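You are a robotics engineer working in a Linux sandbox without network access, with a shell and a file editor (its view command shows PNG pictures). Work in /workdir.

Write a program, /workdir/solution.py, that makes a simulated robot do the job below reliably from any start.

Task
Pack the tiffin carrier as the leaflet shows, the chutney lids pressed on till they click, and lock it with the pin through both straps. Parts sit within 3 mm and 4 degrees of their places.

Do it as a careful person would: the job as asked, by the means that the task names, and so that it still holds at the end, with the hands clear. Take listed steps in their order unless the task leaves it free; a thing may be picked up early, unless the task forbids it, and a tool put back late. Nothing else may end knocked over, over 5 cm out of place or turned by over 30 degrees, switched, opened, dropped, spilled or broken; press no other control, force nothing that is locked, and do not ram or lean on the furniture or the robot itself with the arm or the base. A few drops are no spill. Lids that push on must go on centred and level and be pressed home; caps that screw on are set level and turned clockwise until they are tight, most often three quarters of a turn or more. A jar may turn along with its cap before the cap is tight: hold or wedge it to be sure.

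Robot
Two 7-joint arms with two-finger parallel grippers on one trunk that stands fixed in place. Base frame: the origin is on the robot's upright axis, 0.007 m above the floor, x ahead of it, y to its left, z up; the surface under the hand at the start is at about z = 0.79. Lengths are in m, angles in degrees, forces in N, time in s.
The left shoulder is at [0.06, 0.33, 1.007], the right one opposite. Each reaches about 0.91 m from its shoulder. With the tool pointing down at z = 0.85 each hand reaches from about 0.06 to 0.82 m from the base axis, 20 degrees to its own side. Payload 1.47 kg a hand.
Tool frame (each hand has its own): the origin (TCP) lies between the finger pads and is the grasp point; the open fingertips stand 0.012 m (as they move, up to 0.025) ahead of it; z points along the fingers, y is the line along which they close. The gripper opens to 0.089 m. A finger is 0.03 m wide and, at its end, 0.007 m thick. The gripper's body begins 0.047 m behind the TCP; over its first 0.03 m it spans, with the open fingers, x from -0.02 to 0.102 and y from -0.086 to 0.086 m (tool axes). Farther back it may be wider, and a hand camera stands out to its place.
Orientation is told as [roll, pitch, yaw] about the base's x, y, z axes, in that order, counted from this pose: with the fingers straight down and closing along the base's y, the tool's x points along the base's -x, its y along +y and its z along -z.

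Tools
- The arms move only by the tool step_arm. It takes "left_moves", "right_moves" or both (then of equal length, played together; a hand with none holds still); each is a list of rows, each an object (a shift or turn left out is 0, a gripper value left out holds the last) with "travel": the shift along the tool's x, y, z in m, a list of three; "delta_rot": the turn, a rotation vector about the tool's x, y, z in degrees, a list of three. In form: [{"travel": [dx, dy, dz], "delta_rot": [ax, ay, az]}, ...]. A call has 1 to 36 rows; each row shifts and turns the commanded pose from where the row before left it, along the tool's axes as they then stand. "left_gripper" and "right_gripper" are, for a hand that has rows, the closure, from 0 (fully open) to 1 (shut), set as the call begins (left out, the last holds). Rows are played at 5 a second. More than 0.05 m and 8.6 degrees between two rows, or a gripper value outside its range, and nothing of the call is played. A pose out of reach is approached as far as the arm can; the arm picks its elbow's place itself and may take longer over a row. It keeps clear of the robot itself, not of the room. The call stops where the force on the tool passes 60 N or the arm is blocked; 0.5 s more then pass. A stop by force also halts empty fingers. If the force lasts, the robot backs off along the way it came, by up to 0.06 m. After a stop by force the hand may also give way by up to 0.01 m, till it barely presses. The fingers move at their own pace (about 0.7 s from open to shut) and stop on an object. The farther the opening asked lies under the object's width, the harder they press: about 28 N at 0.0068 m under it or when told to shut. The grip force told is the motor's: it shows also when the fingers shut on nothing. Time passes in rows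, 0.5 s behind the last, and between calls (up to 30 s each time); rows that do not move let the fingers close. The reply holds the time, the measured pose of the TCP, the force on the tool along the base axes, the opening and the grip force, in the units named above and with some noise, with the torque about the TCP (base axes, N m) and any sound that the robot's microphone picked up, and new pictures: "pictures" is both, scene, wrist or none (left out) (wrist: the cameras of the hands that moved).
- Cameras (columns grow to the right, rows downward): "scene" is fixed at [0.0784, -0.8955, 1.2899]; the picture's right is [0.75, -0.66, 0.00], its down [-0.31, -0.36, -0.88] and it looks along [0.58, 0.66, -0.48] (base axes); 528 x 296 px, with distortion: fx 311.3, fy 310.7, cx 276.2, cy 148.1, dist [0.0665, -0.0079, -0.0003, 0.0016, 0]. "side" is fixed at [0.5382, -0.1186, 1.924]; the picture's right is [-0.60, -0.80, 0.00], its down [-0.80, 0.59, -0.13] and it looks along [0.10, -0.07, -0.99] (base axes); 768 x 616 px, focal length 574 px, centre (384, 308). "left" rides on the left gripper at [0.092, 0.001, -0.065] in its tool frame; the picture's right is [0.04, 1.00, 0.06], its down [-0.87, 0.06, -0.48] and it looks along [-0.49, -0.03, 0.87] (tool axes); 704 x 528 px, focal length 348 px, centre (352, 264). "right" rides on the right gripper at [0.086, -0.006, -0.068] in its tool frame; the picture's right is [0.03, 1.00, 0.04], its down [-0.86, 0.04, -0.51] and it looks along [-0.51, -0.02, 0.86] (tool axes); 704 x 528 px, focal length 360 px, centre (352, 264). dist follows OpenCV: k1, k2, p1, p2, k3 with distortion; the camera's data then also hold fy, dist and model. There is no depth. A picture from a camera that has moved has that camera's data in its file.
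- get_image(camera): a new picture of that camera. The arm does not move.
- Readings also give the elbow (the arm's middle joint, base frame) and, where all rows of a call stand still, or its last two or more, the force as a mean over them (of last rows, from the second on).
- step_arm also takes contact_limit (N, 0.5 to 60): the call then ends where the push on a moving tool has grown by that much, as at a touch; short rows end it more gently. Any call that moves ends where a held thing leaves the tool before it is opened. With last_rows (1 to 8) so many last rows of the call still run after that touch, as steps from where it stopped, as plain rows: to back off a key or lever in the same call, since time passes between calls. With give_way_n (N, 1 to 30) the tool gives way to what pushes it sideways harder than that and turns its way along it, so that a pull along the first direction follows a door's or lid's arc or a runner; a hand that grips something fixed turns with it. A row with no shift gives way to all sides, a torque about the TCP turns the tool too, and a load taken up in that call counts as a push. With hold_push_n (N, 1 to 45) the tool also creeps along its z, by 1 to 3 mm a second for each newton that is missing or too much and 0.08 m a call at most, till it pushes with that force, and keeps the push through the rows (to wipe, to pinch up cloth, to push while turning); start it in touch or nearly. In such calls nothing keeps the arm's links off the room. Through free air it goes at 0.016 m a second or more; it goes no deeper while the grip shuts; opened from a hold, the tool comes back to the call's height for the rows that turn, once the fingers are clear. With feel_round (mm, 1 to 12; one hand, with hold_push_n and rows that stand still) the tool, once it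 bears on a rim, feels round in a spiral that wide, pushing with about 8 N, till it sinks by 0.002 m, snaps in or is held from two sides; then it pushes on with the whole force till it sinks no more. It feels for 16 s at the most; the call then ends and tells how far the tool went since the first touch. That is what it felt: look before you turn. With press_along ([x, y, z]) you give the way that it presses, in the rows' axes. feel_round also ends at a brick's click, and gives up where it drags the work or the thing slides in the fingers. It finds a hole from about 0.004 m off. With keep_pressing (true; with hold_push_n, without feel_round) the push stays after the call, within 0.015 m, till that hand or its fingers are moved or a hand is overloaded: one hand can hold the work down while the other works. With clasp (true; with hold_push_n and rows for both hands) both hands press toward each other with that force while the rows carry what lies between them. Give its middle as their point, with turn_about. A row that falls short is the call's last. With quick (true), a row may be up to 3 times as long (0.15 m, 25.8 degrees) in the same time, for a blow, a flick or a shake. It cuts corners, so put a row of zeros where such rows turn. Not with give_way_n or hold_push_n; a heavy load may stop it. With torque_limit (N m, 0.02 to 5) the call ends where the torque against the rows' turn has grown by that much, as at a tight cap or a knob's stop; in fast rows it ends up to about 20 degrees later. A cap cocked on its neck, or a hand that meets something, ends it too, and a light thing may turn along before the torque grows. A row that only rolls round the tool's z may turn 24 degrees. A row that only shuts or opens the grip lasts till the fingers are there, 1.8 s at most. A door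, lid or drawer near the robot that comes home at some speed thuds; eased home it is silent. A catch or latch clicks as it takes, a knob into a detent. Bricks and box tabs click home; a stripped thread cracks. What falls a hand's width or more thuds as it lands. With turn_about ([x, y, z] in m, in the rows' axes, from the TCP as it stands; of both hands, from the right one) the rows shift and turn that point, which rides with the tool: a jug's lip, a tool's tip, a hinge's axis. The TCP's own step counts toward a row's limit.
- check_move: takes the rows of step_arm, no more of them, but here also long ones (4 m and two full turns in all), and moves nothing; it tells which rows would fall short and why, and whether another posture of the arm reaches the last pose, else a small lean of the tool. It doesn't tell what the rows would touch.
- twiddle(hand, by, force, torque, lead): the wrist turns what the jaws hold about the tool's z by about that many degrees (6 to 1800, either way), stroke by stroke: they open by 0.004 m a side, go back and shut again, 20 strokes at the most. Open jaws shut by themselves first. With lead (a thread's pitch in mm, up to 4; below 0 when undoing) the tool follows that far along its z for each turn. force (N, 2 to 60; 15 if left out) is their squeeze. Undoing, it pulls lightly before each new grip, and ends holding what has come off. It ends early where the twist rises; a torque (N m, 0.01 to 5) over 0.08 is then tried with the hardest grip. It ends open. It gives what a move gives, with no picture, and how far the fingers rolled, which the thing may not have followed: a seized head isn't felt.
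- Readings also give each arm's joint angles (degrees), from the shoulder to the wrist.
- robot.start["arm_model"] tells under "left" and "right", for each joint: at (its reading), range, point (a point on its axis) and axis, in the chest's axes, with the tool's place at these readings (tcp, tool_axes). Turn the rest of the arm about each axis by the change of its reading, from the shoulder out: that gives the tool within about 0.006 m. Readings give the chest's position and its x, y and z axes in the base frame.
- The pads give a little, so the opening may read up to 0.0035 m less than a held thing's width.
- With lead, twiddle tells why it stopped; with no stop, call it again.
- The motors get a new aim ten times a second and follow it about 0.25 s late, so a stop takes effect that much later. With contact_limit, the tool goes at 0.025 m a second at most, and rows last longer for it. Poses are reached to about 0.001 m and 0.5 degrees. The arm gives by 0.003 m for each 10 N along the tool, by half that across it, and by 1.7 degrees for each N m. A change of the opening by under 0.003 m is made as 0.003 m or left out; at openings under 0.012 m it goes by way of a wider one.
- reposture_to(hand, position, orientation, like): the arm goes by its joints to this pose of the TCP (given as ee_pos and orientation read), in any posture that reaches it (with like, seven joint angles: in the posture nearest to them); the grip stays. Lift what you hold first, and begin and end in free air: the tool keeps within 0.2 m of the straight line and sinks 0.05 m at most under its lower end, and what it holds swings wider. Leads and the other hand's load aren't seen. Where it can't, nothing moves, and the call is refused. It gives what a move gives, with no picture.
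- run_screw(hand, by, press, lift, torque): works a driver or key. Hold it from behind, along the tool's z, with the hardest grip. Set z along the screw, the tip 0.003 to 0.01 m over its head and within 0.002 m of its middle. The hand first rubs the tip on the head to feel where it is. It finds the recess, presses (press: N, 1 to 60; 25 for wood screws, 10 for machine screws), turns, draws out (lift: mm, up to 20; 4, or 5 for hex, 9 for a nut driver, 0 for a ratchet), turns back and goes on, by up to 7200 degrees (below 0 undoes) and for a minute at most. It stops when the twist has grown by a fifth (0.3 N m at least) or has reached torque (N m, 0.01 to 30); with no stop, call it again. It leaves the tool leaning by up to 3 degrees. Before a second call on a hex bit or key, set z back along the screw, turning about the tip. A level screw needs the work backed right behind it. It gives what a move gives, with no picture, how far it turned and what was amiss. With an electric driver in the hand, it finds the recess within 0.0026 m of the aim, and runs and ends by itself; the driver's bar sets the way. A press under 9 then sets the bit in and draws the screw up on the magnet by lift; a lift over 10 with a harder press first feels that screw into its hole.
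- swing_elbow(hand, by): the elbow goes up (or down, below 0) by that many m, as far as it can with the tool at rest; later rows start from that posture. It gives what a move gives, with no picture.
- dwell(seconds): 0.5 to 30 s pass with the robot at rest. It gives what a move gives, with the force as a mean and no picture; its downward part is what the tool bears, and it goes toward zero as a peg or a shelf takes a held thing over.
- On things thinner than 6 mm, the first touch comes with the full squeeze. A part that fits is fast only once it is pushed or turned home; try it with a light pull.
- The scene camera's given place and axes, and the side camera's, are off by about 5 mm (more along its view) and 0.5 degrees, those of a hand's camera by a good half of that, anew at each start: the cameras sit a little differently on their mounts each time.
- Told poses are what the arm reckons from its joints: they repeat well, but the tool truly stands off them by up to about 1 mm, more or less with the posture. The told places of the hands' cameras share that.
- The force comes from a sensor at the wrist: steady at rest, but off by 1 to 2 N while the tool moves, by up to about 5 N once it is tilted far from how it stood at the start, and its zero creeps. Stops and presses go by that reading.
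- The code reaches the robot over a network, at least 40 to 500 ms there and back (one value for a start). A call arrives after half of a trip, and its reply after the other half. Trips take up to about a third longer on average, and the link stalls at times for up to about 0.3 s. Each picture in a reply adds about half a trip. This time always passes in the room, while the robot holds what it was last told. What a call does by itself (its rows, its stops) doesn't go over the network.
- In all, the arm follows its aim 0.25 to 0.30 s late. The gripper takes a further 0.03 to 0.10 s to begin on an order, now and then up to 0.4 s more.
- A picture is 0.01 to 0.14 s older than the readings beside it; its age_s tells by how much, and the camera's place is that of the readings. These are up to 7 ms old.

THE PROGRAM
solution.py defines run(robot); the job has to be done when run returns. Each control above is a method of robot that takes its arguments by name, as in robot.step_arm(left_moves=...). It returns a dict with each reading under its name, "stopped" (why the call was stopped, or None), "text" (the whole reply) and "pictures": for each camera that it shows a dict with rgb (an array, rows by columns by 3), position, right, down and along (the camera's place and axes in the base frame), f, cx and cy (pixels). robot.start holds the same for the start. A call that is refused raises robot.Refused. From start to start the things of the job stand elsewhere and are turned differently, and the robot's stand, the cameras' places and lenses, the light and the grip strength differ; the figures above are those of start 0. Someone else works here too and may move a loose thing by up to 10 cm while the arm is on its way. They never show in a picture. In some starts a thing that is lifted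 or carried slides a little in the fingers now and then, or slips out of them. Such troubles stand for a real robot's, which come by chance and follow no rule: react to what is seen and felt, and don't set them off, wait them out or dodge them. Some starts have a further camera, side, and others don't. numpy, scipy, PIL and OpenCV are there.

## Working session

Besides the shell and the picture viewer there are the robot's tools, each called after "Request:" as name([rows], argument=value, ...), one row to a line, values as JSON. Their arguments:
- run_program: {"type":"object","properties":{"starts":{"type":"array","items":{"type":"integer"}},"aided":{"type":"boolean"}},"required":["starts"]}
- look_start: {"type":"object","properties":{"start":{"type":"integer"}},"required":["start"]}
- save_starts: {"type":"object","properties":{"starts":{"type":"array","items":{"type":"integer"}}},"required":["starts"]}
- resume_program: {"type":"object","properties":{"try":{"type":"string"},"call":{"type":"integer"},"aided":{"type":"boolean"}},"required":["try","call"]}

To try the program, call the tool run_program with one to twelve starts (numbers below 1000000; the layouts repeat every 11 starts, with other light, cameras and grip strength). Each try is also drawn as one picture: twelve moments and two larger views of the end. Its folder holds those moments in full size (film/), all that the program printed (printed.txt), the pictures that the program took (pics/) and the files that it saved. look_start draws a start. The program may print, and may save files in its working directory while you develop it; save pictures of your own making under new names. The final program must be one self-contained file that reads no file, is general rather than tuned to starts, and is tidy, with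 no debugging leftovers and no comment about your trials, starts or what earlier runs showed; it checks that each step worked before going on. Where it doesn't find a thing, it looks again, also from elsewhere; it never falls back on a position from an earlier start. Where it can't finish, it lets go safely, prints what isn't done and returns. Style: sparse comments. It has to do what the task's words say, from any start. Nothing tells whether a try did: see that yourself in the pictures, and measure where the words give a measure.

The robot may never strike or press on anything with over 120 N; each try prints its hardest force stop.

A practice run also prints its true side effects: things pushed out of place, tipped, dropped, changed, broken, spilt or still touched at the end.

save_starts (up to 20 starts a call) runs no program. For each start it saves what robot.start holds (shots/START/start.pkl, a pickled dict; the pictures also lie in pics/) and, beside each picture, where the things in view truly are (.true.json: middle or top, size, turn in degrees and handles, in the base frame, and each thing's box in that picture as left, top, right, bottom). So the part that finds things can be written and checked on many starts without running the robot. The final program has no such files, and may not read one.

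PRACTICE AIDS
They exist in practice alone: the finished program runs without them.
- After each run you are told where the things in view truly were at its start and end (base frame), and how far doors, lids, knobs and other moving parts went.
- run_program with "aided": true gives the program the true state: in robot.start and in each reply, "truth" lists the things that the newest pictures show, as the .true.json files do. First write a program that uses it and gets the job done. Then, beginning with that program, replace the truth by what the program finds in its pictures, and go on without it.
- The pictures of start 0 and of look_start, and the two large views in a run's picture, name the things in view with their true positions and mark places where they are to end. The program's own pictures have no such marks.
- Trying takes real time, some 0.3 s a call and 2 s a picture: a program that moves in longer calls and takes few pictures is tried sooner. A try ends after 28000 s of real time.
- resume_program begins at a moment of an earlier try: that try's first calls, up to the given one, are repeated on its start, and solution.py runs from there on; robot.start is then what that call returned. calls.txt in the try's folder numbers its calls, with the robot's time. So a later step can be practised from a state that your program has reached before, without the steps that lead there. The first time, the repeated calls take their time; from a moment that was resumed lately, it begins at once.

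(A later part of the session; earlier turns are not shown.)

Request:
run_program(starts=[2,4,0], aided=true)

```text
start 2: the program ran to its end; ended at 936 s after 438 calls; force stops 0; side effects: none; picture: runs/015_start2/film.png
truly, at the start (base frame, m): tiffin frame middle [0.733, 0.103, 0.753], turned -94.0 degrees; tiffin tin middle [0.679, 0.257, 0.719], turned -177.0 degrees; tiffin tin middle [0.591, 0.018, 0.719], turned -178.0 degrees; idli middle [0.59, 0.466, 0.71], turned 164.0 degrees; idli middle [0.522, 0.495, 0.71], turned 107.0 degrees; idli middle [0.542, 0.437, 0.71], turned 75.0 degrees; mint chutney pot middle [0.721, -0.067, 0.709], turned -162.0 degrees; tomato chutney pot middle [0.704, -0.192, 0.709], turned -152.0 degrees; tiffin lid middle [0.55, 0.173, 0.72], turned -38.0 degrees; locking pin middle [0.811, -0.101, 0.702], turned -96.0 degrees; chutney pot lid middle [0.637, -0.116, 0.702], turned 174.0 degrees; chutney pot lid middle [0.634, -0.214, 0.702], turned -148.0 degrees; steel urad dal canister middle [0.682, -0.451, 0.765], turned -56.0 degrees; steel idli dish middle [0.564, 0.47, 0.706], turned 177.0 degrees; washing-up liquid middle [0.451, 0.629, 0.803], turned -46.0 degrees
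truly, at the end (base frame, m): tiffin frame middle [0.603, -0.001, 0.752], turned -90.0 degrees; tiffin tin middle [0.603, 0.0, 0.724], turned 93.0 degrees; tiffin tin middle [0.602, 0.0, 0.764], turned 171.0 degrees; idli middle [0.589, 0.023, 0.715], turned -66.0 degrees; idli middle [0.589, -0.025, 0.715], turned -163.0 degrees; idli middle [0.631, 0.0, 0.715], turned -169.0 degrees; mint chutney pot middle [0.576, -0.001, 0.758], turned -1.0 degrees; tomato chutney pot middle [0.629, -0.001, 0.758], turned -170.0 degrees; tiffin lid middle [0.603, -0.001, 0.807], turned -89.0 degrees; locking pin middle [0.602, -0.01, 0.794], turned -89.0 degrees; chutney pot lid middle [0.629, -0.001, 0.768], turned 14.0 degrees; chutney pot lid middle [0.576, -0.001, 0.768], turned -147.0 degrees
Snag: the frame is not where it was
The carrier is packed and locked.

start 4: the program ran to its end; ended at 1123 s after 556 calls; force stops 0; side effects: none; picture: runs/015_start4/film.png
truly, at the start (base frame, m): tiffin frame middle [0.753, -0.176, 0.769], turned -128.0 degrees; tiffin tin middle [0.592, -0.011, 0.733], turned 169.0 degrees; tiffin tin middle [0.575, -0.238, 0.733], turned -175.0 degrees; idli middle [0.773, 0.207, 0.723], turned 17.0 degrees; idli middle [0.684, 0.241, 0.723], turned 97.0 degrees; idli middle [0.705, 0.183, 0.723], turned -104.0 degrees; mint chutney pot middle [0.61, -0.404, 0.722], turned 178.0 degrees; tomato chutney pot middle [0.627, -0.473, 0.722], turned 167.0 degrees; tiffin lid middle [0.76, 0.014, 0.734], turned -72.0 degrees; locking pin middle [0.725, -0.43, 0.714], turned -58.0 degrees; chutney pot lid middle [0.477, -0.396, 0.714], turned 169.0 degrees; chutney pot lid middle [0.527, -0.483, 0.714], turned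 166.0 degrees; cream cleaner middle [0.485, -0.674, 0.813], turned 62.0 degrees
truly, at the end (base frame, m): tiffin frame middle [0.59, 0.0, 0.769], turned -89.0 degrees; tiffin tin middle [0.59, -0.001, 0.782], turned 139.0 degrees; tiffin tin middle [0.591, 0.0, 0.738], turned -113.0 degrees; idli middle [0.576, -0.027, 0.728], turned -92.0 degrees; idli middle [0.574, 0.027, 0.728], turned 83.0 degrees; idli middle [0.62, 0.0, 0.728], turned -24.0 degrees; mint chutney pot middle [0.562, 0.0, 0.775], turned 166.0 degrees; tomato chutney pot middle [0.619, 0.001, 0.775], turned -113.0 degrees; tiffin lid middle [0.591, -0.001, 0.828], turned -89.0 degrees; locking pin middle [0.725, -0.43, 0.714], turned -58.0 degrees; chutney pot lid middle [0.619, 0.001, 0.786], turned -131.0 degrees; chutney pot lid middle [0.562, 0.0, 0.786], turned 165.0 degrees
Snag: the tin slipped in the fingers
Snag: the idli slipped in the fingers
Snag: the pin is not where it was
Snag: the pin is not where it was
Snag: the pin is not where it was
Snag: the pin is not where it was
Snag: the pin is not where it was
Not done: the pin

start 0: the program ran to its end; ended at 1371 s after 618 calls; force stops 0; side effects: none; picture: runs/015_start0/film.png
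truly, at the start (base frame, m): tiffin frame middle [0.745, -0.217, 0.861], turned -119.0 degrees; tiffin tin middle [0.858, -0.017, 0.819], turned 169.0 degrees; tiffin tin middle [0.539, -0.267, 0.819], turned 173.0 degrees; idli middle [0.719, 0.178, 0.807], turned -27.0 degrees; idli middle [0.656, 0.229, 0.807], turned 150.0 degrees; idli middle [0.652, 0.135, 0.807], turned -97.0 degrees; mint chutney pot middle [0.585, -0.477, 0.805], turned 160.0 degrees; tomato chutney pot middle [0.541, -0.573, 0.805], turned -157.0 degrees; tiffin lid middle [0.568, -0.071, 0.82], turned -87.0 degrees; locking pin middle [0.699, -0.501, 0.797], turned -118.0 degrees; chutney pot lid middle [0.469, -0.426, 0.797], turned 149.0 degrees; chutney pot lid middle [0.433, -0.568, 0.797], turned 149.0 degrees; steel idli dish middle [0.69, 0.183, 0.802], turned 175.0 degrees
truly, at the end (base frame, m): tiffin frame middle [0.59, -0.012, 0.861], turned -89.0 degrees; tiffin tin middle [0.59, -0.011, 0.877], turned 167.0 degrees; tiffin tin middle [0.589, -0.012, 0.825], turned -56.0 degrees; idli middle [0.571, 0.019, 0.813], turned 109.0 degrees; idli middle [0.626, -0.011, 0.813], turned 26.0 degrees; idli middle [0.571, -0.043, 0.813], turned -110.0 degrees; mint chutney pot middle [0.557, -0.01, 0.868], turned 132.0 degrees; tomato chutney pot middle [0.625, -0.011, 0.868], turned -135.0 degrees; tiffin lid middle [0.591, -0.012, 0.931], turned -89.0 degrees; locking pin middle [0.591, -0.024, 0.914], turned -90.0 degrees; chutney pot lid middle [0.625, -0.011, 0.881], turned 155.0 degrees; chutney pot lid middle [0.557, -0.01, 0.881], turned 151.0 degrees
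Snag: the pot slipped in the fingers
Snag: the pin is not where it was
Snag: the pin is not where it was
Snag: the pin is not where it was
The carrier is packed and locked.
```

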